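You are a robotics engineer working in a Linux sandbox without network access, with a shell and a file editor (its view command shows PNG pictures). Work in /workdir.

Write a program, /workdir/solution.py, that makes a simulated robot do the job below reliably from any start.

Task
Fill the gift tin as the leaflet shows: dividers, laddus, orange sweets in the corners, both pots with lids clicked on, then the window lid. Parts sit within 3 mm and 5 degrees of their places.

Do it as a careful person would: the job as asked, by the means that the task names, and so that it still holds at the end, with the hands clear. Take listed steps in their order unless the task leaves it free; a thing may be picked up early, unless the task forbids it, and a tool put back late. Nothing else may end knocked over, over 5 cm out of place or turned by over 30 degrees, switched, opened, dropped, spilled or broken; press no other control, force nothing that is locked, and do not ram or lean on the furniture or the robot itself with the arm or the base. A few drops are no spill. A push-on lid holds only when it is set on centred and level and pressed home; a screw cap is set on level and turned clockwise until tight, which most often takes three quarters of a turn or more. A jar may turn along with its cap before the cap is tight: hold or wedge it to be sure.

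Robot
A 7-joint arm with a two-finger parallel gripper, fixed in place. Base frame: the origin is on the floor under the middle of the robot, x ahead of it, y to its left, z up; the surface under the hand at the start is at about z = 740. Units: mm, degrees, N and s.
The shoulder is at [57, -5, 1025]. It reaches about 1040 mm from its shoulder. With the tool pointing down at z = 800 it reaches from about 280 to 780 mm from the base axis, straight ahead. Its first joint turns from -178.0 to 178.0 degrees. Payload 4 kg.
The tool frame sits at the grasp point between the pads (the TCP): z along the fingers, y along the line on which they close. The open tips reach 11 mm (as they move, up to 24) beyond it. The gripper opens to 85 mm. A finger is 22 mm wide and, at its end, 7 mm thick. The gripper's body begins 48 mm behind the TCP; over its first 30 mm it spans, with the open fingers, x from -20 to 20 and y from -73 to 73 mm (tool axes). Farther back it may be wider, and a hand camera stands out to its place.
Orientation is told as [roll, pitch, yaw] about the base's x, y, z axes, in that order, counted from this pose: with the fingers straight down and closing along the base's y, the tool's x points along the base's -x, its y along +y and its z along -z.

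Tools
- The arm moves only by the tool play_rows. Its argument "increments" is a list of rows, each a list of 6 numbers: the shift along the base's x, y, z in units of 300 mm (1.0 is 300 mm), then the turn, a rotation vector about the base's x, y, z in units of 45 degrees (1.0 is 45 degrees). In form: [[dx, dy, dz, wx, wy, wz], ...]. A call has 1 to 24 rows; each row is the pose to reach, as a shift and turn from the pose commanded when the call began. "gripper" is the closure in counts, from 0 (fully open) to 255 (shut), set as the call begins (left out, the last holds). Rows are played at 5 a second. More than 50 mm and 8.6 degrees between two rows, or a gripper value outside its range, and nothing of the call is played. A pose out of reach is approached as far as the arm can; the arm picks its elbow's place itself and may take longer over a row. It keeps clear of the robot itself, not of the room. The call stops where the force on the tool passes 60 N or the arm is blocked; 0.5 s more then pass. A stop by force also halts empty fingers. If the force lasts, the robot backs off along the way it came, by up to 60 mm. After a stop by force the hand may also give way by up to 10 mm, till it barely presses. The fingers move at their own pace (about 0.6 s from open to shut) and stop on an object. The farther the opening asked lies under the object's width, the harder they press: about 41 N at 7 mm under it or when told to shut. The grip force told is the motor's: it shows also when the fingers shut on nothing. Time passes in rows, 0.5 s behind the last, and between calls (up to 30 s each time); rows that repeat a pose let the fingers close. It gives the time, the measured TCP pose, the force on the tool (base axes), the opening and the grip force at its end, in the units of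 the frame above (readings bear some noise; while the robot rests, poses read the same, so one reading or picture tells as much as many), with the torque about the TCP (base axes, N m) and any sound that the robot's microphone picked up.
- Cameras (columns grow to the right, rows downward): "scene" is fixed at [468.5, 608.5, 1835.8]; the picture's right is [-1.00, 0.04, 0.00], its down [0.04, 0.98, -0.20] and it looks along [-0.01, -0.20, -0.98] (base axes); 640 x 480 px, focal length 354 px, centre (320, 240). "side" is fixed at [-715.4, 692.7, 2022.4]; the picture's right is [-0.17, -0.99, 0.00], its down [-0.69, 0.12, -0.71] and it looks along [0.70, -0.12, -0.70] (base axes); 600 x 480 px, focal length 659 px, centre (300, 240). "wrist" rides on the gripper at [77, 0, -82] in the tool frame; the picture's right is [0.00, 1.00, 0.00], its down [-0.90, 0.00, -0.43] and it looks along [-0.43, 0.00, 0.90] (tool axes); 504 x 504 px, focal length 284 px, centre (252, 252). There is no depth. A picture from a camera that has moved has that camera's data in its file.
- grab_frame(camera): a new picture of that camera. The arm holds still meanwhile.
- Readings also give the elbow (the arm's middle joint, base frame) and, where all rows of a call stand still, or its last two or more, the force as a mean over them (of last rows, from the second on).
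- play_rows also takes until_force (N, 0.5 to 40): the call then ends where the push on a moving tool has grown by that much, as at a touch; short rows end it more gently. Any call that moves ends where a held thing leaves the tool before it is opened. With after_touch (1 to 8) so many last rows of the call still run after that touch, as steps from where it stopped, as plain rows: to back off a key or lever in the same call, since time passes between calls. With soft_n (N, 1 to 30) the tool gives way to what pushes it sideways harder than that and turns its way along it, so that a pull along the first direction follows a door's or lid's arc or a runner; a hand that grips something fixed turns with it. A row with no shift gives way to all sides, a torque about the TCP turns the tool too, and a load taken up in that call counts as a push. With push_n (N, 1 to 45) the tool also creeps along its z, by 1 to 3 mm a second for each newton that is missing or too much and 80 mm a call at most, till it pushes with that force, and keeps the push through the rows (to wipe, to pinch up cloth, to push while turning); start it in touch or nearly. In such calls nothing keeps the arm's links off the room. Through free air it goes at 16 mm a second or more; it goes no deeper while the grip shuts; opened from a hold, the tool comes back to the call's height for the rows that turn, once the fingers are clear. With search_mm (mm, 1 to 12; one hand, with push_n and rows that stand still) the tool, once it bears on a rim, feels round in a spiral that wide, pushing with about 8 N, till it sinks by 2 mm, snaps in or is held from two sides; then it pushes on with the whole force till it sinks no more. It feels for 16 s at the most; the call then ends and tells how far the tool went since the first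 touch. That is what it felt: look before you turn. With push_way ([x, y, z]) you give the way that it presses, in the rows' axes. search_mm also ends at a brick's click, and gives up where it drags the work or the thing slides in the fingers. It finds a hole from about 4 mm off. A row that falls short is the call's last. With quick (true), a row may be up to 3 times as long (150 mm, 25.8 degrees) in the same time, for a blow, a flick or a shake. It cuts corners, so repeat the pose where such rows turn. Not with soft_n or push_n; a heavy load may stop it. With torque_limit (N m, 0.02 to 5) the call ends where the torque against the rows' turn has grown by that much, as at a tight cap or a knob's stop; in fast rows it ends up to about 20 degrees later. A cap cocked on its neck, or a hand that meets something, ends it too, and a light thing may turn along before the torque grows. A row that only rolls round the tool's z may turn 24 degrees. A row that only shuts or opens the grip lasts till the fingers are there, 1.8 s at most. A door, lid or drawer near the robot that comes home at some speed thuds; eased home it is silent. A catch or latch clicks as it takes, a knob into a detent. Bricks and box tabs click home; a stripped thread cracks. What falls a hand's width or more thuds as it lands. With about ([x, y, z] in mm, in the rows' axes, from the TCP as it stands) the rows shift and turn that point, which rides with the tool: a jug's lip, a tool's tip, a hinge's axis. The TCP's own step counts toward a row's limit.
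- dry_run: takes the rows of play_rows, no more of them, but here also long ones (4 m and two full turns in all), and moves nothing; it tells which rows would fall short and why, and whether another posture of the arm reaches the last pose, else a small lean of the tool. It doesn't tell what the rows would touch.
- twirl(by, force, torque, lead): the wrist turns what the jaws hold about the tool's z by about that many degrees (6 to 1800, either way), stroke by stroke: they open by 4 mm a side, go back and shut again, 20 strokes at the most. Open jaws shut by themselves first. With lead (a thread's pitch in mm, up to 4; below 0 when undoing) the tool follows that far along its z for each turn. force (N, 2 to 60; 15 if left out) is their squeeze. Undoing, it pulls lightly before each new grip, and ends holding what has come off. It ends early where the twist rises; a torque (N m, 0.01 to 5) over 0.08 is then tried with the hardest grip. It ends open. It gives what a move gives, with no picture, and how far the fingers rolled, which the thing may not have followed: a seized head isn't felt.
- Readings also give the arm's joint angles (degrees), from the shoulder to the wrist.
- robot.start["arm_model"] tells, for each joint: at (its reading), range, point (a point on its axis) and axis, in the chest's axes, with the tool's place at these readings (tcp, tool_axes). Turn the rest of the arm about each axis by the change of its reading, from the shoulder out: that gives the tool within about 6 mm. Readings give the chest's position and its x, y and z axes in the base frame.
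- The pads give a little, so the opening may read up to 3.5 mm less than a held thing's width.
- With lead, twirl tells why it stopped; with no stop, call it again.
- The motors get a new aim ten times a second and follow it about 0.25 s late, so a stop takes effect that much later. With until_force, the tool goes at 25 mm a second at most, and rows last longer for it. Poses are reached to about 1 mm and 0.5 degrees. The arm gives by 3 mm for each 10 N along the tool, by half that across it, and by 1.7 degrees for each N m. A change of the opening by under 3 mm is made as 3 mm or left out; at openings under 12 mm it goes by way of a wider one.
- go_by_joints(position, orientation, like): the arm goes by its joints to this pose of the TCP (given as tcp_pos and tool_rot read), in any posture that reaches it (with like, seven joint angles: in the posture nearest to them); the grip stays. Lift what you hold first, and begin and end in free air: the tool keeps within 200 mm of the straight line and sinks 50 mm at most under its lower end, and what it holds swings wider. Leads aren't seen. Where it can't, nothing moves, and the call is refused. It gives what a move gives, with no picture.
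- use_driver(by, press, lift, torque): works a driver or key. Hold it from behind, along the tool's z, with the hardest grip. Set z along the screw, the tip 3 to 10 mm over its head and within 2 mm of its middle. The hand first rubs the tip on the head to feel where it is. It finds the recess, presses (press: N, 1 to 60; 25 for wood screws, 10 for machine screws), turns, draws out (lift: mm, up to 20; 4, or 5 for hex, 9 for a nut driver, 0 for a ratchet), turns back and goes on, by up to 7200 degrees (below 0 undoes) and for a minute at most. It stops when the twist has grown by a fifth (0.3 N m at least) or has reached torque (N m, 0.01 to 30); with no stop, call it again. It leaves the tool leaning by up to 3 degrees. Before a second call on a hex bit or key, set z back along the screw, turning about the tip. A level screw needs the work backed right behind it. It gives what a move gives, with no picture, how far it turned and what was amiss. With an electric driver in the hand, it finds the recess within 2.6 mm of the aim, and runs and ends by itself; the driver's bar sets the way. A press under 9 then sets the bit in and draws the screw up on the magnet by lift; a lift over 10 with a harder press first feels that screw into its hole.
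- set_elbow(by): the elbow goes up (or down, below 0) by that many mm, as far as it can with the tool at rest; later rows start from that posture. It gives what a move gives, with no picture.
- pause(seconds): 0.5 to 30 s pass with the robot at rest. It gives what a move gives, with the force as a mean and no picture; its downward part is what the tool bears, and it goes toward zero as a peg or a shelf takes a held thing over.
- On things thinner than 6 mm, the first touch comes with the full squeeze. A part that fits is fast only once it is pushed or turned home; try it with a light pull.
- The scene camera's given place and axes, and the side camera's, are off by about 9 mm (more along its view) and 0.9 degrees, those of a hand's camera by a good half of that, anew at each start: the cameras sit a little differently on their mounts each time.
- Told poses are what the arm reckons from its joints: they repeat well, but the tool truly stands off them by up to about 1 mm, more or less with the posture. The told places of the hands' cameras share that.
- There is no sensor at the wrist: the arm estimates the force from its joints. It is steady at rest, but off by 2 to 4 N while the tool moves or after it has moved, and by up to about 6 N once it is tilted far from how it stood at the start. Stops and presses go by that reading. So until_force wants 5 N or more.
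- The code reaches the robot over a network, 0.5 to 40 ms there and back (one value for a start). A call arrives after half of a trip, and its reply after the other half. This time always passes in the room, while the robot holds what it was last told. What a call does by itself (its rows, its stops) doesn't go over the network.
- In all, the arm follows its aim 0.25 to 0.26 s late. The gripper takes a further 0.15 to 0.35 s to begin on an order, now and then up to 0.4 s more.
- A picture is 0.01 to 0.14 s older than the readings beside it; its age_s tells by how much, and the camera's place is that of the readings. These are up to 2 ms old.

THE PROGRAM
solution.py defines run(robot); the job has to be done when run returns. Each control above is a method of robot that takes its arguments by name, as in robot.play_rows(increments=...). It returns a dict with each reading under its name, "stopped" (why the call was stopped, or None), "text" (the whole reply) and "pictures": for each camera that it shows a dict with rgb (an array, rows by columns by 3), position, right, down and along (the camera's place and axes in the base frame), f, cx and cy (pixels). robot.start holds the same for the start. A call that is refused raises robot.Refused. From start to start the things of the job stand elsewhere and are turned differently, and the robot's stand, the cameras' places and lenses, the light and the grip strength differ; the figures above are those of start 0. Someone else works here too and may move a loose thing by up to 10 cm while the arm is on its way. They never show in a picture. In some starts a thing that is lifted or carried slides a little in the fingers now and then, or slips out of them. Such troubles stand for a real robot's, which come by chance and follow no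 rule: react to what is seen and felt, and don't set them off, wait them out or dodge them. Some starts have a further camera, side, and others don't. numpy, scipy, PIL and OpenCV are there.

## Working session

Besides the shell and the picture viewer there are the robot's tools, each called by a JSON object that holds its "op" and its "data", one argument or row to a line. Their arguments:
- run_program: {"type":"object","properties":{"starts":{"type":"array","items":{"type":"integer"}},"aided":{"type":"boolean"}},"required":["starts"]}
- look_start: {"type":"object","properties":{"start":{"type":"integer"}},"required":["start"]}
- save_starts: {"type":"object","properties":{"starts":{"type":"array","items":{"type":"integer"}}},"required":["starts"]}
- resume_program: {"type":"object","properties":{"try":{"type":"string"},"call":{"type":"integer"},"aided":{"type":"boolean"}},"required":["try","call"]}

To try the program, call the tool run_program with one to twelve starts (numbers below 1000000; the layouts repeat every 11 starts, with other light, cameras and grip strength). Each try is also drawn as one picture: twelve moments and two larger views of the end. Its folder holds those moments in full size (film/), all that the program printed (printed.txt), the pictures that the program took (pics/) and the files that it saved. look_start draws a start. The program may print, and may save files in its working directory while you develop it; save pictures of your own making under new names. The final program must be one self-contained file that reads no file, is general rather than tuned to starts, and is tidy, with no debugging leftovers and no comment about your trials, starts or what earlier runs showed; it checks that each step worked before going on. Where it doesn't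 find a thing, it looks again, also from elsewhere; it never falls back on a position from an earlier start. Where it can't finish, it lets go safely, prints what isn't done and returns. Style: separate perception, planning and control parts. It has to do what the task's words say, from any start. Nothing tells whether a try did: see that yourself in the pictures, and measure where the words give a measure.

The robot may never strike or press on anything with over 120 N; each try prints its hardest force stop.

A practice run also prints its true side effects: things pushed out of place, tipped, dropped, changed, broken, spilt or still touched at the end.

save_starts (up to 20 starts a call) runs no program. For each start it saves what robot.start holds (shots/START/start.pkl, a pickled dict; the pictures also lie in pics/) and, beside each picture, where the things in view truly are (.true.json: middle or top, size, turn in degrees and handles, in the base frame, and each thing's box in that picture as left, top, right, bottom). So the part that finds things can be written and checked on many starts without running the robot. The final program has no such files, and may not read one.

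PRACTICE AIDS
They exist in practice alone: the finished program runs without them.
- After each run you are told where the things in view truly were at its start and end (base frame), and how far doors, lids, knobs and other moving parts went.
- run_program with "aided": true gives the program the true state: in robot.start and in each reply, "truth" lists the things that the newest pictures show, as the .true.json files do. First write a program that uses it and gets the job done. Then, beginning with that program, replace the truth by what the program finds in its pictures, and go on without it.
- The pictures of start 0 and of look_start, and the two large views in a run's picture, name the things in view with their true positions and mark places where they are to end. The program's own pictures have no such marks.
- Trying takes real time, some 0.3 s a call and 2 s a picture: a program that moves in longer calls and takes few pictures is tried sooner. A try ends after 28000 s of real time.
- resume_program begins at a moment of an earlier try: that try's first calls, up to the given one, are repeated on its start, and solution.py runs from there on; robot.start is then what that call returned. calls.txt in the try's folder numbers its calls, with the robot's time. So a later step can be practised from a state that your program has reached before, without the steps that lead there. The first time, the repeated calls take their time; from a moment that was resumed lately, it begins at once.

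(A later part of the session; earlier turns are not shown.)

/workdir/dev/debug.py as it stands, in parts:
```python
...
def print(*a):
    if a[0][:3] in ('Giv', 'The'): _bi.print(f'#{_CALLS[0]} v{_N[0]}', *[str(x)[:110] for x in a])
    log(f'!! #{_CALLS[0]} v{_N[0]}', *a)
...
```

{"op": "run_program", "data": {
  "starts": [83,84,85,86,87,88,89,90,91,92,93],
  "aided": false
}}

```text
start 83: the program ran to its end; ended at 932 s after 508 calls; force stops 0; side effects: none; picture: runs/048_start83/film.png
truly, at the start (base frame, mm): long divider middle [630.0, -261.0, 762.0], turned 0.0 degrees; long divider middle [630.0, -288.0, 762.0], turned 0.0 degrees; short divider middle [630.0, -315.0, 762.0], turned 0.0 degrees; short divider middle [630.0, -342.0, 762.0], turned 0.0 degrees; short divider middle [630.0, -369.0, 762.0], turned 0.0 degrees; rava laddu middle [469.0, 310.0, 762.0], turned -86.0 degrees; rava laddu middle [474.0, 243.0, 762.0], turned -86.0 degrees; rava laddu middle [478.0, 176.0, 762.0], turned -86.0 degrees; rava laddu middle [483.0, 109.0, 762.0], turned -86.0 degrees; rava laddu middle [537.0, 315.0, 762.0], turned -86.0 degrees; rava laddu middle [541.0, 248.0, 762.0], turned -86.0 degrees; kesari sweet middle [546.0, 181.0, 762.0], turned -86.0 degrees; kesari sweet middle [551.0, 114.0, 762.0], turned -86.0 degrees; kesari sweet middle [605.0, 319.0, 762.0], turned -86.0 degrees; kesari sweet middle [609.0, 252.0, 762.0], turned -86.0 degrees; nut powder pot middle [614.0, 185.0, 760.0], turned -86.0 degrees
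truly, at the end (base frame, mm): long divider middle [661.0, -100.0, 760.0], turned 90.0 degrees; long divider middle [609.0, -100.0, 760.0], turned 89.0 degrees; short divider middle [635.0, -151.0, 760.0], turned -1.0 degrees; short divider middle [636.0, -49.0, 760.0], turned -1.0 degrees; short divider middle [635.0, -100.0, 760.0], turned -1.0 degrees; rava laddu middle [584.0, -125.0, 768.0], turned -91.0 degrees; rava laddu middle [687.0, -126.0, 768.0], turned -90.0 degrees; rava laddu middle [635.0, -24.0, 768.0], turned -89.0 degrees; rava laddu middle [634.0, -176.0, 768.0], turned -89.0 degrees; rava laddu middle [584.0, -75.0, 768.0], turned -91.0 degrees; rava laddu middle [686.0, -75.0, 768.0], turned -90.0 degrees; kesari sweet middle [584.0, -176.0, 768.0], turned -91.0 degrees; kesari sweet middle [685.0, -176.0, 768.0], turned -90.0 degrees; kesari sweet middle [584.0, -23.0, 768.0], turned -89.0 degrees; kesari sweet middle [686.0, -24.0, 768.0], turned -90.0 degrees; nut powder pot middle [636.0, -76.0, 766.0], turned -89.0 degrees
The tin is filled and closed.

start 84: the program ran to its end; ended at 976 s after 543 calls; force stops 0; side effects: none; picture: runs/048_start84/film.png
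truly, at the start (base frame, mm): long divider middle [623.0, -389.0, 762.0], turned -13.0 degrees; long divider middle [617.0, -415.0, 762.0], turned -13.0 degrees; short divider middle [611.0, -442.0, 762.0], turned -13.0 degrees; short divider middle [605.0, -468.0, 762.0], turned -13.0 degrees; short divider middle [599.0, -494.0, 762.0], turned -13.0 degrees; rava laddu middle [627.0, 235.0, 762.0], turned -110.0 degrees; rava laddu middle [604.0, 172.0, 762.0], turned -110.0 degrees; rava laddu middle [581.0, 109.0, 762.0], turned -110.0 degrees; rava laddu middle [558.0, 46.0, 762.0], turned -110.0 degrees; rava laddu middle [691.0, 211.0, 762.0], turned -110.0 degrees; rava laddu middle [668.0, 149.0, 762.0], turned -110.0 degrees; kesari sweet middle [645.0, 86.0, 762.0], turned -110.0 degrees; kesari sweet middle [622.0, 23.0, 762.0], turned -110.0 degrees; kesari sweet middle [755.0, 188.0, 762.0], turned -110.0 degrees; kesari sweet middle [732.0, 125.0, 762.0], turned -110.0 degrees; nut powder pot middle [709.0, 62.0, 760.0], turned -110.0 degrees
truly, at the end (base frame, mm): long divider middle [712.0, -202.0, 760.0], turned -90.0 degrees; long divider middle [660.0, -201.0, 760.0], turned -90.0 degrees; short divider middle [686.0, -252.0, 760.0], turned 0.0 degrees; short divider middle [686.0, -151.0, 760.0], turned 0.0 degrees; short divider middle [686.0, -201.0, 760.0], turned 0.0 degrees; rava laddu middle [634.0, -226.0, 768.0], turned -90.0 degrees; rava laddu middle [737.0, -227.0, 768.0], turned -90.0 degrees; rava laddu middle [686.0, -125.0, 768.0], turned -89.0 degrees; rava laddu middle [686.0, -277.0, 768.0], turned -88.0 degrees; rava laddu middle [635.0, -175.0, 768.0], turned -90.0 degrees; rava laddu middle [736.0, -175.0, 768.0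], turned -91.0 degrees; kesari sweet middle [636.0, -278.0, 768.0], turned -90.0 degrees; kesari sweet middle [736.0, -277.0, 768.0], turned -90.0 degrees; kesari sweet middle [635.0, -124.0, 768.0], turned -173.0 degrees; kesari sweet middle [738.0, -125.0, 768.0], turned -89.0 degrees; nut powder pot middle [685.0, -175.0, 766.0], turned -89.0 degrees
Short divider: stopped in row 18: the held thing left the tool; the commanded pose is now the measured one.
Orange sweet: stopped in row 13: the held thing left the tool; the commanded pose is now the measured one.
The tin is filled and closed.

start 85: the program ran to its end; ended at 1012 s after 553 calls; force stops 0; side effects: none; picture: runs/048_start85/film.png
truly, at the start (base frame, mm): long divider middle [629.0, -301.0, 762.0], turned -4.0 degrees; long divider middle [627.0, -328.0, 762.0], turned -4.0 degrees; short divider middle [625.0, -355.0, 762.0], turned -4.0 degrees; short divider middle [623.0, -382.0, 762.0], turned -4.0 degrees; short divider middle [622.0, -409.0, 762.0], turned -4.0 degrees; rava laddu middle [505.0, 295.0, 762.0], turned -79.0 degrees; rava laddu middle [518.0, 229.0, 762.0], turned -79.0 degrees; rava laddu middle [530.0, 163.0, 762.0], turned -79.0 degrees; rava laddu middle [542.0, 97.0, 762.0], turned -79.0 degrees; rava laddu middle [572.0, 307.0, 762.0], turned -79.0 degrees; rava laddu middle [584.0, 241.0, 762.0], turned -79.0 degrees; kesari sweet middle [597.0, 175.0, 762.0], turned -79.0 degrees; kesari sweet middle [609.0, 110.0, 762.0], turned -79.0 degrees; kesari sweet middle [639.0, 320.0, 762.0], turned -79.0 degrees; kesari sweet middle [651.0, 254.0, 762.0], turned -79.0 degrees; nut powder pot middle [664.0, 188.0, 760.0], turned -79.0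 degrees
truly, at the end (base frame, mm): long divider middle [711.0, -100.0, 760.0], turned 90.0 degrees; long divider middle [660.0, -100.0, 760.0], turned 90.0 degrees; short divider middle [685.0, -150.0, 760.0], turned 0.0 degrees; short divider middle [686.0, -49.0, 760.0], turned 0.0 degrees; short divider middle [686.0, -100.0, 760.0], turned 0.0 degrees; rava laddu middle [635.0, -125.0, 768.0], turned -90.0 degrees; rava laddu middle [737.0, -127.0, 768.0], turned -87.0 degrees; rava laddu middle [686.0, -23.0, 768.0], turned -89.0 degrees; rava laddu middle [686.0, -176.0, 768.0], turned -89.0 degrees; rava laddu middle [636.0, -75.0, 768.0], turned -88.0 degrees; rava laddu middle [737.0, -74.0, 768.0], turned -90.0 degrees; kesari sweet middle [636.0, -177.0, 768.0], turned -90.0 degrees; kesari sweet middle [738.0, -177.0, 768.0], turned -90.0 degrees; kesari sweet middle [635.0, -24.0, 768.0], turned -90.0 degrees; kesari sweet middle [737.0, -23.0, 768.0], turned -90.0 degrees; nut powder pot middle [686.0, -75.0, 766.0], turned -90.0 degrees
Short divider: stopped in row 7: the held thing left the tool; the commanded pose is now the measured one.
Short divider: it can't be taken as it stands.
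Window lid: stopped in row 5: the held thing left the tool; the commanded pose is now the measured one.
The tin is filled and closed.

start 86: the program ran to its end; ended at 1239 s after 657 calls; force stops 0; side effects: none; picture: runs/048_start86/film.png
truly, at the start (base frame, mm): long divider middle [589.0, 271.0, 762.0], turned 54.0 degrees; long divider middle [611.0, 255.0, 762.0], turned 54.0 degrees; short divider middle [632.0, 239.0, 762.0], turned 54.0 degrees; short divider middle [654.0, 223.0, 762.0], turned 54.0 degrees; short divider middle [676.0, 207.0, 762.0], turned 54.0 degrees; rava laddu middle [159.0, 662.0, 762.0], turned -41.0 degrees; rava laddu middle [209.0, 617.0, 762.0], turned -41.0 degrees; rava laddu middle [260.0, 573.0, 762.0], turned -41.0 degrees; rava laddu middle [310.0, 529.0, 762.0], turned -41.0 degrees; rava laddu middle [204.0, 713.0, 762.0], turned -41.0 degrees; rava laddu middle [254.0, 668.0, 762.0], turned -41.0 degrees; kesari sweet middle [305.0, 624.0, 762.0], turned -41.0 degrees; kesari sweet middle [355.0, 580.0, 762.0], turned -41.0 degrees; kesari sweet middle [249.0, 764.0, 762.0], turned -41.0 degrees; kesari sweet middle [299.0, 719.0, 762.0], turned -41.0 degrees; nut powder pot middle [349.0, 675.0, 760.0], turned -41.0 degrees
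truly, at the end (base frame, mm): long divider middle [539.0, 467.0, 760.0], turned 135.0 degrees; long divider middle [503.0, 431.0, 760.0], turned 135.0 degrees; short divider middle [556.0, 413.0, 760.0], turned 44.0 degrees; short divider middle [484.0, 485.0, 760.0], turned 45.0 degrees; short divider middle [520.0, 449.0, 760.0], turned 45.0 degrees; rava laddu middle [502.0, 395.0, 768.0], turned -45.0 degrees; rava laddu middle [574.0, 467.0, 768.0], turned -123.0 degrees; rava laddu middle [466.0, 504.0, 768.0], turned -43.0 degrees; rava laddu middle [574.0, 395.0, 768.0], turned -44.0 degrees; rava laddu middle [466.0, 431.0, 768.0], turned -45.0 degrees; rava laddu middle [540.0, 502.0, 768.0], turned -44.0 degrees; kesari sweet middle [503.0, 539.0, 768.0], turned -47.0 degrees; kesari sweet middle [538.0, 358.0, 768.0], turned -45.0 degrees; kesari sweet middle [611.0, 431.0, 768.0], turned -8.0 degrees; kesari sweet middle [430.0, 466.0, 768.0], turned -46.0 degrees; nut powder pot middle [503.0, 468.0, 766.0], turned -44.0 degrees
Pot: the fingers didn't get it.
Laddu: stopped in row 20: the held thing left the tool; the commanded pose is now the measured one.
Orange sweet: stopped in row 4: the held thing left the tool; the commanded pose is now the measured one.
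Orange sweet: the fingers didn't get it.
Orange sweet: the arm fell short of its goal.
The tin is filled and closed.

start 87: the program ran to its end; ended at 1087 s after 622 calls; force stops 0; side effects: none; picture: runs/048_start87/film.png
truly, at the start (base frame, mm): long divider middle [580.0, -425.0, 762.0], turned -2.0 degrees; long divider middle [579.0, -452.0, 762.0], turned -2.0 degrees; short divider middle [578.0, -479.0, 762.0], turned -2.0 degrees; short divider middle [577.0, -506.0, 762.0], turned -2.0 degrees; short divider middle [575.0, -533.0, 762.0], turned -2.0 degrees; rava laddu middle [546.0, 166.0, 762.0], turned -91.0 degrees; rava laddu middle [545.0, 99.0, 762.0], turned -91.0 degrees; rava laddu middle [544.0, 32.0, 762.0], turned -91.0 degrees; rava laddu middle [544.0, -35.0, 762.0], turned -91.0 degrees; rava laddu middle [614.0, 165.0, 762.0], turned -91.0 degrees; rava laddu middle [613.0, 98.0, 762.0], turned -91.0 degrees; kesari sweet middle [612.0, 31.0, 762.0], turned -91.0 degrees; kesari sweet middle [612.0, -36.0, 762.0], turned -91.0 degrees; kesari sweet middle [682.0, 164.0, 762.0], turned -91.0 degrees; kesari sweet middle [681.0, 97.0, 762.0], turned -91.0 degrees; nut powder pot middle [680.0, 30.0, 760.0], turned -91.0 degrees
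truly, at the end (base frame, mm): long divider middle [662.0, -251.0, 760.0], turned -90.0 degrees; long divider middle [610.0, -251.0, 760.0], turned -90.0 degrees; short divider middle [636.0, -302.0, 760.0], turned 0.0 degrees; short divider middle [636.0, -200.0, 760.0], turned 0.0 degrees; short divider middle [636.0, -251.0, 760.0], turned 0.0 degrees; rava laddu middle [584.0, -277.0, 768.0], turned -90.0 degrees; rava laddu middle [687.0, -276.0, 768.0], turned -90.0 degrees; rava laddu middle [636.0, -175.0, 768.0], turned -88.0 degrees; rava laddu middle [636.0, -328.0, 768.0], turned -90.0 degrees; rava laddu middle [585.0, -226.0, 768.0], turned -90.0 degrees; rava laddu middle [687.0, -226.0, 768.0], turned -103.0 degrees; kesari sweet middle [585.0, -328.0, 768.0], turned -90.0 degrees; kesari sweet middle [687.0, -327.0, 768.0], turned 89.0 degrees; kesari sweet middle [585.0, -175.0, 768.0], turned -89.0 degrees; kesari sweet middle [687.0, -175.0, 768.0], turned -86.0 degrees; nut powder pot middle [637.0, -226.0, 766.0], turned -90.0 degrees
Orange sweet: it isn't where it was seen.
Orange sweet: stopped in row 5: the held thing left the tool; the commanded pose is now the measured one.
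Window lid: stopped in row 14: the held thing left the tool; the commanded pose is now the measured one.
Window lid: no laddu shows in its place.
The tin is filled and closed.

start 88: the program ran to its end; ended at 894 s after 490 calls; force stops 0; side effects: none; picture: runs/048_start88/film.png
truly, at the start (base frame, mm): long divider middle [643.0, 304.0, 762.0], turned 33.0 degrees; long divider middle [658.0, 281.0, 762.0], turned 33.0 degrees; short divider middle [673.0, 259.0, 762.0], turned 33.0 degrees; short divider middle [687.0, 236.0, 762.0], turned 33.0 degrees; short divider middle [702.0, 213.0, 762.0], turned 33.0 degrees; rava laddu middle [134.0, 655.0, 762.0], turned -42.0 degrees; rava laddu middle [184.0, 609.0, 762.0], turned -42.0 degrees; rava laddu middle [233.0, 564.0, 762.0], turned -42.0 degrees; rava laddu middle [283.0, 519.0, 762.0], turned -42.0 degrees; rava laddu middle [180.0, 705.0, 762.0], turned -42.0 degrees; rava laddu middle [230.0, 660.0, 762.0], turned -42.0 degrees; kesari sweet middle [279.0, 614.0, 762.0], turned -42.0 degrees; kesari sweet middle [329.0, 569.0, 762.0], turned -42.0 degrees; kesari sweet middle [226.0, 755.0, 762.0], turned -42.0 degrees; kesari sweet middle [276.0, 710.0, 762.0], turned -42.0 degrees; nut powder pot middle [325.0, 664.0, 760.0], turned -42.0 degrees
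truly, at the end (base frame, mm): long divider middle [539.0, 468.0, 760.0], turned 135.0 degrees; long divider middle [502.0, 431.0, 760.0], turned 135.0 degrees; short divider middle [557.0, 414.0, 760.0], turned 45.0 degrees; short divider middle [484.0, 486.0, 760.0], turned 45.0 degrees; short divider middle [520.0, 450.0, 760.0], turned 45.0 degrees; rava laddu middle [502.0, 395.0, 768.0], turned -49.0 degrees; rava laddu middle [574.0, 468.0, 768.0], turned -47.0 degrees; rava laddu middle [465.0, 504.0, 768.0], turned -44.0 degrees; rava laddu middle [575.0, 396.0, 768.0], turned -43.0 degrees; rava laddu middle [466.0, 431.0, 768.0], turned -45.0 degrees; rava laddu middle [538.0, 504.0, 768.0], turned -46.0 degrees; kesari sweet middle [538.0, 359.0, 768.0], turned -45.0 degrees; kesari sweet middle [611.0, 432.0, 768.0], turned -42.0 degrees; kesari sweet middle [430.0, 468.0, 768.0], turned -45.0 degrees; kesari sweet middle [502.0, 540.0, 768.0], turned -46.0 degrees; nut powder pot middle [502.0, 468.0, 766.0], turned -43.0 degrees
Laddu: the fingers didn't get it.
The tin is filled and closed.

start 89: the program ran to its end; ended at 911 s after 499 calls; force stops 0; side effects: none; picture: runs/048_start89/film.png
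truly, at the start (base frame, mm): long divider middle [626.0, -321.0, 762.0], turned 5.0 degrees; long divider middle [628.0, -348.0, 762.0], turned 5.0 degrees; short divider middle [630.0, -375.0, 762.0], turned 5.0 degrees; short divider middle [632.0, -402.0, 762.0], turned 5.0 degrees; short divider middle [634.0, -429.0, 762.0], turned 5.0 degrees; rava laddu middle [614.0, 250.0, 762.0], turned -84.0 degrees; rava laddu middle [621.0, 184.0, 762.0], turned -84.0 degrees; rava laddu middle [629.0, 117.0, 762.0], turned -84.0 degrees; rava laddu middle [636.0, 51.0, 762.0], turned -84.0 degrees; rava laddu middle [681.0, 258.0, 762.0], turned -84.0 degrees; rava laddu middle [689.0, 191.0, 762.0], turned -84.0 degrees; kesari sweet middle [696.0, 125.0, 762.0], turned -84.0 degrees; kesari sweet middle [704.0, 58.0, 762.0], turned -84.0 degrees; kesari sweet middle [749.0, 265.0, 762.0], turned -84.0 degrees; kesari sweet middle [756.0, 199.0, 762.0], turned -84.0 degrees; nut powder pot middle [764.0, 132.0, 760.0], turned -84.0 degrees
truly, at the end (base frame, mm): long divider middle [662.0, -151.0, 760.0], turned 90.0 degrees; long divider middle [611.0, -151.0, 760.0], turned -90.0 degrees; short divider middle [636.0, -202.0, 760.0], turned 0.0 degrees; short divider middle [636.0, -100.0, 760.0], turned 0.0 degrees; short divider middle [636.0, -151.0, 760.0], turned 0.0 degrees; rava laddu middle [585.0, -177.0, 768.0], turned -90.0 degrees; rava laddu middle [687.0, -177.0, 768.0], turned -90.0 degrees; rava laddu middle [636.0, -74.0, 768.0], turned -89.0 degrees; rava laddu middle [637.0, -229.0, 768.0], turned 90.0 degrees; rava laddu middle [586.0, -125.0, 768.0], turned -89.0 degrees; rava laddu middle [687.0, -126.0, 768.0], turned -90.0 degrees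; kesari sweet middle [585.0, -228.0, 768.0], turned -90.0 degrees; kesari sweet middle [686.0, -229.0, 768.0], turned -90.0 degrees; kesari sweet middle [584.0, -75.0, 768.0], turned -91.0 degrees; kesari sweet middle [688.0, -75.0, 768.0], turned -91.0 degrees; nut powder pot middle [637.0, -126.0, 766.0], turned -90.0 degrees
Laddu: it isn't where it was seen.
The tin is filled and closed.

start 90: the program ran to its end; ended at 973 s after 533 calls; force stops 0; side effects: none; picture: runs/048_start90/film.png
truly, at the start (base frame, mm): long divider middle [575.0, -389.0, 762.0], turned -1.0 degrees; long divider middle [575.0, -416.0, 762.0], turned -1.0 degrees; short divider middle [574.0, -443.0, 762.0], turned -1.0 degrees; short divider middle [574.0, -470.0, 762.0], turned -1.0 degrees; short divider middle [573.0, -497.0, 762.0], turned -1.0 degrees; rava laddu middle [590.0, 222.0, 762.0], turned -102.0 degrees; rava laddu middle [576.0, 157.0, 762.0], turned -102.0 degrees; rava laddu middle [562.0, 91.0, 762.0], turned -102.0 degrees; rava laddu middle [548.0, 26.0, 762.0], turned -102.0 degrees; rava laddu middle [656.0, 208.0, 762.0], turned -102.0 degrees; rava laddu middle [642.0, 142.0, 762.0], turned -102.0 degrees; kesari sweet middle [628.0, 77.0, 762.0], turned -102.0 degrees; kesari sweet middle [614.0, 11.0, 762.0], turned -102.0 degrees; kesari sweet middle [723.0, 194.0, 762.0], turned -102.0 degrees; kesari sweet middle [709.0, 128.0, 762.0], turned -102.0 degrees; nut powder pot middle [695.0, 63.0, 760.0], turned -102.0 degrees
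truly, at the end (base frame, mm): long divider middle [661.0, -201.0, 760.0], turned -91.0 degrees; long divider middle [610.0, -200.0, 760.0], turned -91.0 degrees; short divider middle [635.0, -251.0, 760.0], turned 0.0 degrees; short divider middle [636.0, -149.0, 760.0], turned -1.0 degrees; short divider middle [635.0, -200.0, 760.0], turned -1.0 degrees; rava laddu middle [584.0, -226.0, 768.0], turned -91.0 degrees; rava laddu middle [686.0, -226.0, 768.0], turned -90.0 degrees; rava laddu middle [636.0, -124.0, 768.0], turned -90.0 degrees; rava laddu middle [634.0, -277.0, 768.0], turned -89.0 degrees; rava laddu middle [584.0, -175.0, 768.0], turned -90.0 degrees; rava laddu middle [686.0, -175.0, 768.0], turned -90.0 degrees; kesari sweet middle [583.0, -277.0, 768.0], turned -102.0 degrees; kesari sweet middle [685.0, -278.0, 768.0], turned -90.0 degrees; kesari sweet middle [584.0, -125.0, 768.0], turned -93.0 degrees; kesari sweet middle [687.0, -125.0, 768.0], turned -90.0 degrees; nut powder pot middle [637.0, -175.0, 766.0], turned -90.0 degrees
Pot lid: stopped in row 3: the held thing left the tool; the commanded pose is now the measured one.
Orange sweet: stopped in row 1: the held thing left the tool; the commanded pose is now the measured one.
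Orange sweet: stopped in row 1: the held thing left the tool; the commanded pose is now the measured one.
The tin is filled and closed.

start 91: the program ran to its end; ended at 1018 s after 582 calls; force stops 0; side effects: none; picture: runs/048_start91/film.png
truly, at the start (base frame, mm): long divider middle [647.0, -261.0, 762.0], turned 1.0 degrees; long divider middle [647.0, -288.0, 762.0], turned 1.0 degrees; short divider middle [647.0, -315.0, 762.0], turned 1.0 degrees; short divider middle [648.0, -342.0, 762.0], turned 1.0 degrees; short divider middle [648.0, -369.0, 762.0], turned 1.0 degrees; rava laddu middle [557.0, 286.0, 762.0], turned -67.0 degrees; rava laddu middle [583.0, 224.0, 762.0], turned -67.0 degrees; rava laddu middle [609.0, 162.0, 762.0], turned -67.0 degrees; rava laddu middle [636.0, 101.0, 762.0], turned -67.0 degrees; rava laddu middle [619.0, 312.0, 762.0], turned -67.0 degrees; rava laddu middle [646.0, 251.0, 762.0], turned -67.0 degrees; kesari sweet middle [672.0, 189.0, 762.0], turned -67.0 degrees; kesari sweet middle [698.0, 127.0, 762.0], turned -67.0 degrees; kesari sweet middle [682.0, 339.0, 762.0], turned -67.0 degrees; kesari sweet middle [708.0, 277.0, 762.0], turned -67.0 degrees; nut powder pot middle [734.0, 216.0, 760.0], turned -67.0 degrees
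truly, at the end (base frame, mm): long divider middle [661.0, -100.0, 760.0], turned 90.0 degrees; long divider middle [611.0, -100.0, 760.0], turned 90.0 degrees; short divider middle [636.0, -151.0, 760.0], turned 0.0 degrees; short divider middle [636.0, -49.0, 760.0], turned 0.0 degrees; short divider middle [636.0, -100.0, 760.0], turned 0.0 degrees; rava laddu middle [687.0, -126.0, 768.0], turned -94.0 degrees; rava laddu middle [635.0, -177.0, 768.0], turned -90.0 degrees; rava laddu middle [636.0, -24.0, 768.0], turned -89.0 degrees; rava laddu middle [585.0, -126.0, 768.0], turned -90.0 degrees; rava laddu middle [584.0, -75.0, 768.0], turned -91.0 degrees; rava laddu middle [687.0, -74.0, 768.0], turned -90.0 degrees; kesari sweet middle [687.0, -177.0, 768.0], turned -89.0 degrees; kesari sweet middle [585.0, -177.0, 768.0], turned -90.0 degrees; kesari sweet middle [584.0, -24.0, 768.0], turned -91.0 degrees; kesari sweet middle [687.0, -24.0, 768.0], turned -90.0 degrees; nut powder pot middle [637.0, -126.0, 766.0], turned -90.0 degrees
Pot lid: the fingers didn't get it.
Laddu: stopped in row 1: the held thing left the tool; the commanded pose is now the measured one.
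Laddu: no laddu shows in its place.
Orange sweet: stopped in row 5: the held thing left the tool; the commanded pose is now the measured one.
Window lid: stopped in row 5: the held thing left the tool; the commanded pose is now the measured one.
The tin is filled and closed.

start 92: the program ran to its end; ended at 935 s after 500 calls; force stops 0; side effects: none; picture: runs/048_start92/film.png
truly, at the start (base frame, mm): long divider middle [559.0, 402.0, 762.0], turned 45.0 degrees; long divider middle [578.0, 383.0, 762.0], turned 45.0 degrees; short divider middle [597.0, 364.0, 762.0], turned 45.0 degrees; short divider middle [617.0, 345.0, 762.0], turned 45.0 degrees; short divider middle [636.0, 326.0, 762.0], turned 45.0 degrees; rava laddu middle [45.0, 689.0, 762.0], turned -43.0 degrees; rava laddu middle [95.0, 644.0, 762.0], turned -43.0 degrees; rava laddu middle [144.0, 598.0, 762.0], turned -43.0 degrees; rava laddu middle [193.0, 553.0, 762.0], turned -43.0 degrees; rava laddu middle [91.0, 739.0, 762.0], turned -43.0 degrees; rava laddu middle [141.0, 694.0, 762.0], turned -43.0 degrees; kesari sweet middle [190.0, 648.0, 762.0], turned -43.0 degrees; kesari sweet middle [239.0, 603.0, 762.0], turned -43.0 degrees; kesari sweet middle [137.0, 789.0, 762.0], turned -43.0 degrees; kesari sweet middle [187.0, 744.0, 762.0], turned -43.0 degrees; nut powder pot middle [236.0, 699.0, 760.0], turned -43.0 degrees
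truly, at the end (base frame, mm): long divider middle [468.0, 538.0, 760.0], turned 135.0 degrees; long divider middle [431.0, 502.0, 760.0], turned 135.0 degrees; short divider middle [485.0, 484.0, 760.0], turned 44.0 degrees; short divider middle [414.0, 557.0, 760.0], turned 45.0 degrees; short divider middle [449.0, 520.0, 760.0], turned 45.0 degrees; rava laddu middle [431.0, 465.0, 768.0], turned -45.0 degrees; rava laddu middle [503.0, 539.0, 768.0], turned -45.0 degrees; rava laddu middle [395.0, 575.0, 768.0], turned -44.0 degrees; rava laddu middle [503.0, 466.0, 768.0], turned 137.0 degrees; rava laddu middle [395.0, 502.0, 768.0], turned -45.0 degrees; rava laddu middle [467.0, 574.0, 768.0], turned -47.0 degrees; kesari sweet middle [467.0, 429.0, 768.0], turned -46.0 degrees; kesari sweet middle [540.0, 503.0, 768.0], turned -42.0 degrees; kesari sweet middle [358.0, 538.0, 768.0], turned -46.0 degrees; kesari sweet middle [432.0, 610.0, 768.0], turned -46.0 degrees; nut powder pot middle [431.0, 540.0, 766.0], turned -45.0 degrees
Pot lid: stopped in row 1: the held thing left the tool; the commanded pose is now the measured one.
Laddu: it isn't where it was seen.
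The tin is filled and closed.

start 93: the program ran to its end; ended at 899 s after 479 calls; force stops 0; side effects: none; picture: runs/048_start93/film.png
truly, at the start (base frame, mm): long divider middle [621.0, 180.0, 762.0], turned 30.0 degrees; long divider middle [635.0, 156.0, 762.0], turned 30.0 degrees; short divider middle [648.0, 133.0, 762.0], turned 30.0 degrees; short divider middle [662.0, 110.0, 762.0], turned 30.0 degrees; short divider middle [675.0, 86.0, 762.0], turned 30.0 degrees; rava laddu middle [190.0, 540.0, 762.0], turned -37.0 degrees; rava laddu middle [244.0, 500.0, 762.0], turned -37.0 degrees; rava laddu middle [297.0, 459.0, 762.0], turned -37.0 degrees; rava laddu middle [351.0, 419.0, 762.0], turned -37.0 degrees; rava laddu middle [231.0, 594.0, 762.0], turned -37.0 degrees; rava laddu middle [285.0, 554.0, 762.0], turned -37.0 degrees; kesari sweet middle [338.0, 514.0, 762.0], turned -37.0 degrees; kesari sweet middle [392.0, 473.0, 762.0], turned -37.0 degrees; kesari sweet middle [272.0, 648.0, 762.0], turned -37.0 degrees; kesari sweet middle [326.0, 608.0, 762.0], turned -37.0 degrees; nut powder pot middle [379.0, 568.0, 760.0], turned -37.0 degrees
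truly, at the end (base frame, mm): long divider middle [609.0, 397.0, 760.0], turned 135.0 degrees; long divider middle [573.0, 361.0, 760.0], turned 135.0 degrees; short divider middle [627.0, 343.0, 760.0], turned 44.0 degrees; short divider middle [555.0, 416.0, 760.0], turned 45.0 degrees; short divider middle [591.0, 379.0, 760.0], turned 45.0 degrees; rava laddu middle [573.0, 325.0, 768.0], turned -45.0 degrees; rava laddu middle [646.0, 397.0, 768.0], turned -45.0 degrees; rava laddu middle [537.0, 433.0, 768.0], turned -43.0 degrees; rava laddu middle [645.0, 325.0, 768.0], turned -44.0 degrees; rava laddu middle [537.0, 362.0, 768.0], turned -45.0 degrees; rava laddu middle [609.0, 433.0, 768.0], turned -45.0 degrees; kesari sweet middle [608.0, 289.0, 768.0], turned -45.0 degrees; kesari sweet middle [680.0, 361.0, 768.0], turned -45.0 degrees; kesari sweet middle [501.0, 397.0, 768.0], turned -43.0 degrees; kesari sweet middle [572.0, 469.0, 768.0], turned -44.0 degrees; nut powder pot middle [574.0, 398.0, 766.0], turned -44.0 degrees
The tin is filled and closed.
```

```bash
cd /workdir; cmp solution.py /tmp/final_c.py && cmp solution.py runs/048_start83/solution.py && echo same; cat > dev/measure048.py <<'E'
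import numpy as np
# start: (yaw of long dividers, 5 dividers, 6 laddus, 4 orange sweets, 1 pot), true end positions
D={
83:(89.5,"661,-100 609,-100 635,-151 636,-49 635,-100 584,-125 687,-126 635,-24 634,-176 584,-75 686,-75 584,-176 685,-176 584,-23 686,-24 636,-76"),
84:(90,"712,-202 660,-201 686,-252 686,-151 686,-201 634,-226 737,-227 686,-125 686,-277 635,-175 736,-175 636,-278 736,-277 635,-124 738,-125 685,-175"),
85:(90,"711,-100 660,-100 685,-150 686,-49 686,-100 635,-125 737,-127 686,-23 686,-176 636,-75 737,-74 636,-177 738,-177 635,-24 737,-23 686,-75"),
86:(135,"539,467 503,431 556,413 484,485 520,449 502,395 574,467 466,504 574,395 466,431 540,502 503,539 538,358 611,431 430,466 503,468"),
87:(90,"662,-251 610,-251 636,-302 636,-200 636,-251 584,-277 687,-276 636,-175 636,-328 585,-226 687,-226 585,-328 687,-327 585,-175 687,-175 637,-226"),
88:(135,"539,468 502,431 557,414 484,486 520,450 502,395 574,468 465,504 575,396 466,431 538,504 538,359 611,432 430,468 502,540 502,468"),
89:(90,"662,-151 611,-151 636,-202 636,-100 636,-151 585,-177 687,-177 636,-74 637,-229 586,-125 687,-126 585,-228 686,-229 584,-75 688,-75 637,-126"),
90:(89.3,"661,-201 610,-200 635,-251 636,-149 635,-200 584,-226 686,-226 636,-124 634,-277 584,-175 686,-175 583,-277 685,-278 584,-125 687,-125 637,-175"),
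91:(90,"661,-100 611,-100 636,-151 636,-49 636,-100 687,-126 635,-177 636,-24 585,-126 584,-75 687,-74 687,-177 585,-177 584,-24 687,-24 637,-126"),
92:(135,"468,538 431,502 485,484 414,557 449,520 431,465 503,539 395,575 503,466 395,502 467,574 467,429 540,503 358,538 432,610 431,540"),
93:(135,"609,397 573,361 627,343 555,416 591,379 573,325 646,397 537,433 645,325 537,362 609,433 608,289 680,361 501,397 572,469 574,398")}
want=[[(0,.5),(0,-.5)]]*2+[[(0,0),(1,0),(-1,0)]]*3+[[(.5,1),(.5,-1),(-.5,1),(-.5,-1),(1.5,0),(-1.5,0)]]*6+[[(1.5,1),(1.5,-1),(-1.5,1),(-1.5,-1)]]*4+[[(.5,0),(-.5,0)]]
for s,(yaw,t) in D.items():
    P=np.array([p.split(',') for p in t.split()],float); a=np.radians(yaw); Q=(P-P[:5].mean(0))@np.array([[np.cos(a),-np.sin(a)],[np.sin(a),np.cos(a)]])
    near=[min(w,key=lambda g:np.linalg.norm(q-51*np.array(g))) for q,w in zip(Q,want)]; e=np.linalg.norm(Q-51*np.array(near),axis=1)
    print(s,'distinct places',len(set(near)),'dividers %.1f laddus %.1f orange %.1f pot %.1f'%(e[:5].max(),e[5:11].max(),e[11:15].max(),e[15]))
E
python dev/measure048.py; ls runs/048_start83 runs/048_start83/film | head -30; for d in runs/048*; do ls $d/pics 2>/dev/null | grep -c wrist.png; done | tr '\n' ' '
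```

```text
same
83 distinct places 16 dividers 0.7 laddus 1.0 orange 1.1 pot 1.6
84 distinct places 16 dividers 0.8 laddus 1.3 orange 1.3 pot 1.3
85 distinct places 16 dividers 1.0 laddus 1.7 orange 1.6 pot 0.8
86 distinct places 16 dividers 0.6 laddus 1.9 orange 1.1 pot 1.2
87 distinct places 16 dividers 0.5 laddus 1.1 orange 0.5 pot 1.1
88 distinct places 16 dividers 0.9 laddus 1.3 orange 0.8 pot 0.4
89 distinct places 16 dividers 0.3 laddus 1.7 orange 1.9 pot 0.9
90 distinct places 16 dividers 0.5 laddus 1.2 orange 2.3 pot 1.3
91 distinct places 16 dividers 0.5 laddus 1.1 orange 1.1 pot 1.1
92 distinct places 16 dividers 1.0 laddus 1.2 orange 1.3 pot 1.8
93 distinct places 16 dividers 0.7 laddus 0.9 orange 1.2 pot 1.3
runs/048_start83:
calls.txt
film
film.png
pics
printed.txt
solution.py

runs/048_start83/film:
00_0s.png
01_38s.png
02_72s.png
03_102s.png
04_153s.png
05_220s.png
06_310s.png
07_424s.png
08_584s.png
09_686s.png
10_806s.png
11_932s.png
79 86 89 105 105 78 81 88 101 81 74 
```

```bash
cd /workdir && cmp solution.py /tmp/final_c.py && echo same && ls runs | grep '^048' && ls runs/048_start83 && ls runs/048_start83/pics | tail -8 && wc -l solution.py
```

```text
same
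048_start83
048_start84
048_start85
048_start86
048_start87
048_start88
048_start89
048_start90
048_start91
048_start92
048_start93
calls.txt
film
film.png
pics
printed.txt
solution.py
534_wrist.json
534_wrist.png
543_wrist.json
543_wrist.png
556_wrist.json
556_wrist.png
559_wrist.json
559_wrist.png
2326 solution.py
```

```bash
cd /workdir && cat > /tmp/last_montage.py <<'E'
import glob
from PIL import Image, ImageDraw
runs = sorted(glob.glob('runs/048_start*'))
for k,(a,b) in enumerate([(0,6),(6,11)]):
    M = Image.new('RGB',(504*3,504*2))
    for i,r in enumerate(runs[a:b]):
        f = sorted(glob.glob(r+'/pics/*_wrist.png'), key=lambda s:int(s.split('/')[-1].split('_')[0]))[-1]
        im = Image.open(f).convert('RGB')
        ImageDraw.Draw(im).text((5,5), f, fill=(255,255,0))
        M.paste(im,((i%3)*504,(i//3)*504))
    M.save(f'/tmp/last_{k}.png')
E
python /tmp/last_montage.py; for r in runs/048_start*; do echo "== $r"; tail -4 $r/printed.txt; done
```

```text
== runs/048_start83
The tin is filled and closed.
== runs/048_start84
Short divider: stopped in row 18: the held thing left the tool; the commanded pose is now the measured one.
Orange sweet: stopped in row 13: the held thing left the tool; the commanded pose is now the measured one.
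The tin is filled and closed.
== runs/048_start85
Short divider: stopped in row 7: the held thing left the tool; the commanded pose is now the measured one.
Short divider: it can't be taken as it stands.
Window lid: stopped in row 5: the held thing left the tool; the commanded pose is now the measured one.
The tin is filled and closed.
== runs/048_start86
Orange sweet: stopped in row 4: the held thing left the tool; the commanded pose is now the measured one.
Orange sweet: the fingers didn't get it.
Orange sweet: the arm fell short of its goal.
The tin is filled and closed.
== runs/048_start87
Orange sweet: stopped in row 5: the held thing left the tool; the commanded pose is now the measured one.
Window lid: stopped in row 14: the held thing left the tool; the commanded pose is now the measured one.
Window lid: no laddu shows in its place.
The tin is filled and closed.
== runs/048_start88
Laddu: the fingers didn't get it.
The tin is filled and closed.
== runs/048_start89
Laddu: it isn't where it was seen.
The tin is filled and closed.
== runs/048_start90
Pot lid: stopped in row 3: the held thing left the tool; the commanded pose is now the measured one.
Orange sweet: stopped in row 1: the held thing left the tool; the commanded pose is now the measured one.
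Orange sweet: stopped in row 1: the held thing left the tool; the commanded pose is now the measured one.
The tin is filled and closed.
== runs/048_start91
Laddu: no laddu shows in its place.
Orange sweet: stopped in row 5: the held thing left the tool; the commanded pose is now the measured one.
Window lid: stopped in row 5: the held thing left the tool; the commanded pose is now the measured one.
The tin is filled and closed.
== runs/048_start92
Pot lid: stopped in row 1: the held thing left the tool; the commanded pose is now the measured one.
Laddu: it isn't where it was seen.
The tin is filled and closed.
== runs/048_start93
The tin is filled and closed.
```

View /tmp/last_0.png

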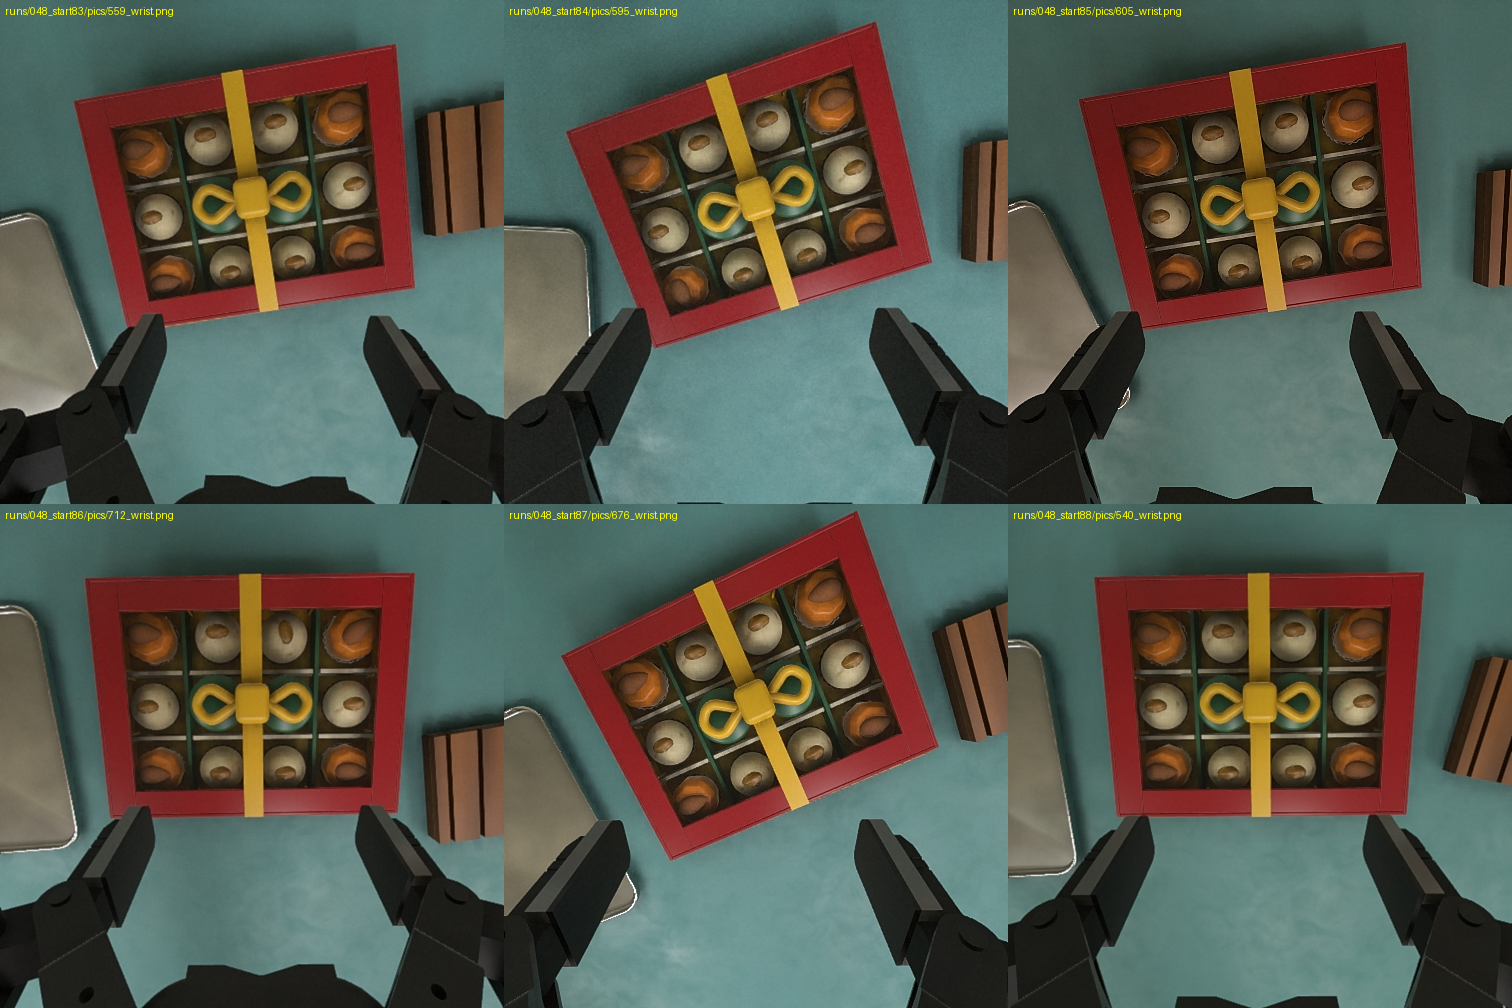

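View /tmp/last_1.png

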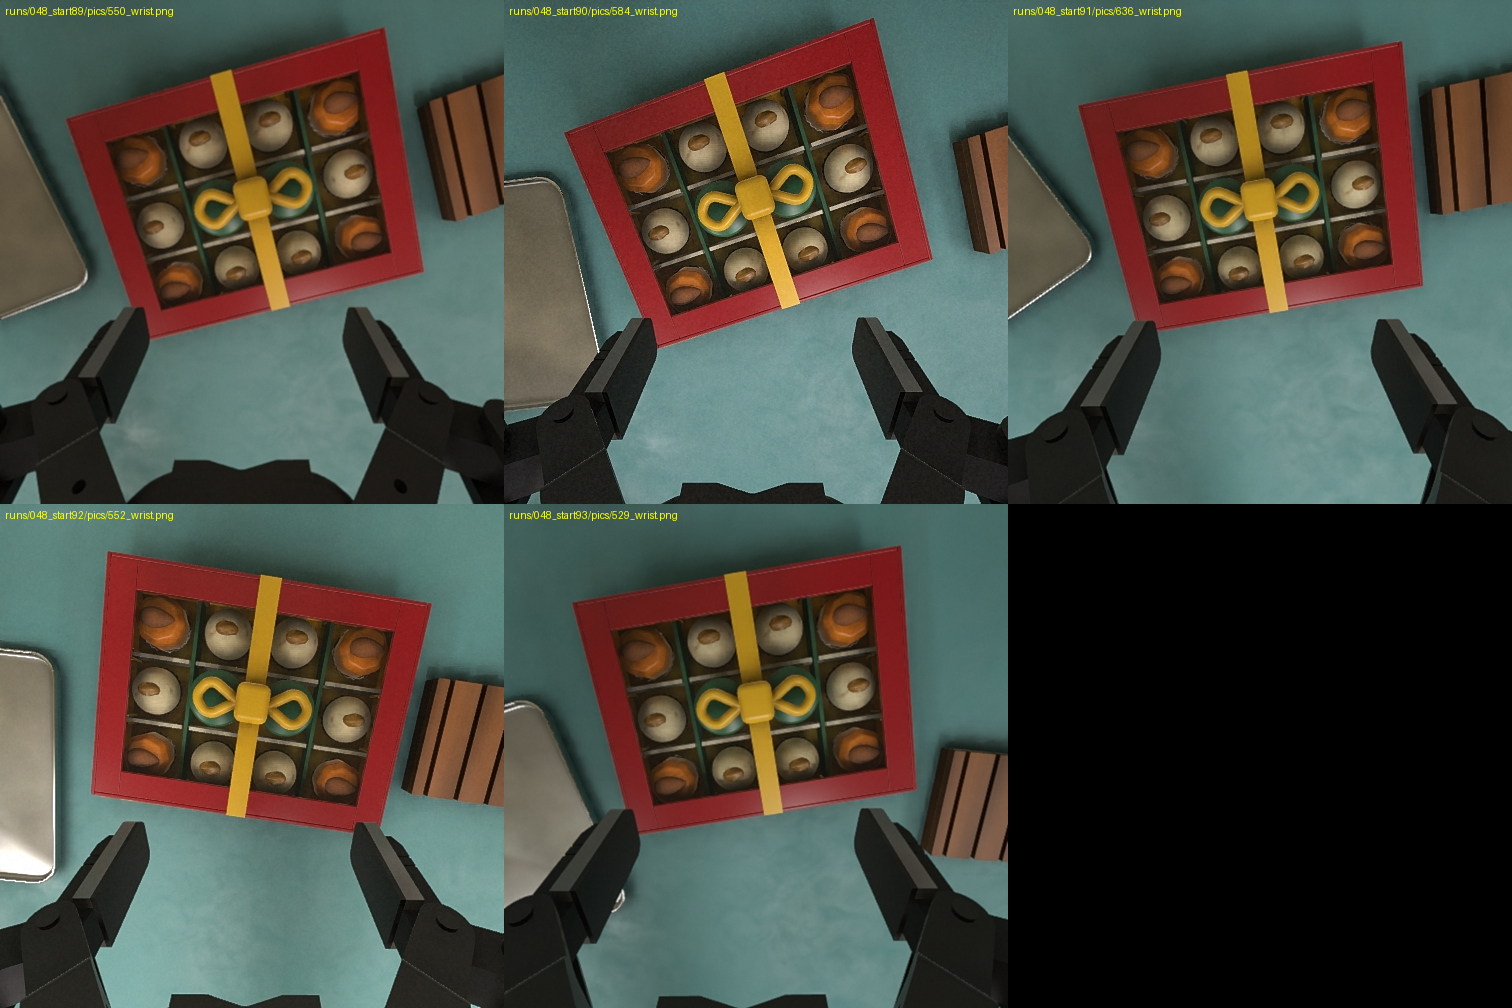

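```bash
cd /workdir && for r in runs/048_start*; do echo "== $r  clicks: $(grep -ci 'click' $r/calls.txt)"; done; head -5 runs/048_start83/calls.txt | cut -c1-300; ls runs/048_start83/film; cat dev/measure048.py | head -40; grep -n -i 'click' solution.py
```

```text
== runs/048_start83  clicks: 0
== runs/048_start84  clicks: 0
== runs/048_start85  clicks: 0
== runs/048_start86  clicks: 0
== runs/048_start87  clicks: 0
== runs/048_start88  clicks: 0
== runs/048_start89  clicks: 0
== runs/048_start90  clicks: 0
== runs/048_start91  clicks: 0
== runs/048_start92  clicks: 0
== runs/048_start93  clicks: 0
1 5.4 s play_rows
2 6.9 s play_rows
3 6.9 s grab_frame
4 18.4 s play_rows
5 19.4 s pause
00_0s.png
01_38s.png
02_72s.png
03_102s.png
04_153s.png
05_220s.png
06_310s.png
07_424s.png
08_584s.png
09_686s.png
10_806s.png
11_932s.png
import numpy as np
# start: (yaw of long dividers, 5 dividers, 6 laddus, 4 orange sweets, 1 pot), true end positions
D={
83:(89.5,"661,-100 609,-100 635,-151 636,-49 635,-100 584,-125 687,-126 635,-24 634,-176 584,-75 686,-75 584,-176 685,-176 584,-23 686,-24 636,-76"),
84:(90,"712,-202 660,-201 686,-252 686,-151 686,-201 634,-226 737,-227 686,-125 686,-277 635,-175 736,-175 636,-278 736,-277 635,-124 738,-125 685,-175"),
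85:(90,"711,-100 660,-100 685,-150 686,-49 686,-100 635,-125 737,-127 686,-23 686,-176 636,-75 737,-74 636,-177 738,-177 635,-24 737,-23 686,-75"),
86:(135,"539,467 503,431 556,413 484,485 520,449 502,395 574,467 466,504 574,395 466,431 540,502 503,539 538,358 611,431 430,466 503,468"),
87:(90,"662,-251 610,-251 636,-302 636,-200 636,-251 584,-277 687,-276 636,-175 636,-328 585,-226 687,-226 585,-328 687,-327 585,-175 687,-175 637,-226"),
88:(135,"539,468 502,431 557,414 484,486 520,450 502,395 574,468 465,504 575,396 466,431 538,504 538,359 611,432 430,468 502,540 502,468"),
89:(90,"662,-151 611,-151 636,-202 636,-100 636,-151 585,-177 687,-177 636,-74 637,-229 586,-125 687,-126 585,-228 686,-229 584,-75 688,-75 637,-126"),
90:(89.3,"661,-201 610,-200 635,-251 636,-149 635,-200 584,-226 686,-226 636,-124 634,-277 584,-175 686,-175 583,-277 685,-278 584,-125 687,-125 637,-175"),
91:(90,"661,-100 611,-100 636,-151 636,-49 636,-100 687,-126 635,-177 636,-24 585,-126 584,-75 687,-74 687,-177 585,-177 584,-24 687,-24 637,-126"),
92:(135,"468,538 431,502 485,484 414,557 449,520 431,465 503,539 395,575 503,466 395,502 467,574 467,429 540,503 358,538 432,610 431,540"),
93:(135,"609,397 573,361 627,343 555,416 591,379 573,325 646,397 537,433 645,325 537,362 609,433 608,289 680,361 501,397 572,469 574,398")}
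want=[[(0,.5),(0,-.5)]]*2+[[(0,0),(1,0),(-1,0)]]*3+[[(.5,1),(.5,-1),(-.5,1),(-.5,-1),(1.5,0),(-1.5,0)]]*6+[[(1.5,1),(1.5,-1),(-1.5,1),(-1.5,-1)]]*4+[[(.5,0),(-.5,0)]]
for s,(yaw,t) in D.items():
    P=np.array([p.split(',') for p in t.split()],float); a=np.radians(yaw); Q=(P-P[:5].mean(0))@np.array([[np.cos(a),-np.sin(a)],[np.sin(a),np.cos(a)]])
    near=[min(w,key=lambda g:np.linalg.norm(q-51*np.array(g))) for q,w in zip(Q,want)]; e=np.linalg.norm(Q-51*np.array(near),axis=1)
    print(s,'distinct places',len(set(near)),'dividers %.1f laddus %.1f orange %.1f pot %.1f'%(e[:5].max(),e[5:11].max(),e[11:15].max(),e[15]))
1496:        self.clicks = 0
1505:        self.clicks += bool(re.search(r"heard:.*(snap|click)", reply["text"]))
1608:    clicked: bool = False
1947:        in_place = is_near(part.pose, self.place_pose(kind, number)) and (kind is not POT_LID or part.clicked)
1958:        clicks = self.arm.clicks
1962:            self.press_home(part, clicks)
2184:        arm, goal, clicks = self.arm, self.goal_for(place), self.arm.clicks
2188:        return self.holds() and (arm.clicks > clicks or arm.pose[2, 3] < goal[2, 3] + 3)
2190:    def press_home(self, lid, clicks):
2191:        """Presses on the middle of a pot lid with the finger tips, ever harder, unless a new click has been heard."""
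2193:        if arm.clicks == clicks:
2201:                if arm.clicks == clicks:
2204:        lid.clicked = arm.clicks > clicks
2205:        if not lid.clicked:
2206:            raise Mishap("it doesn't click")
```

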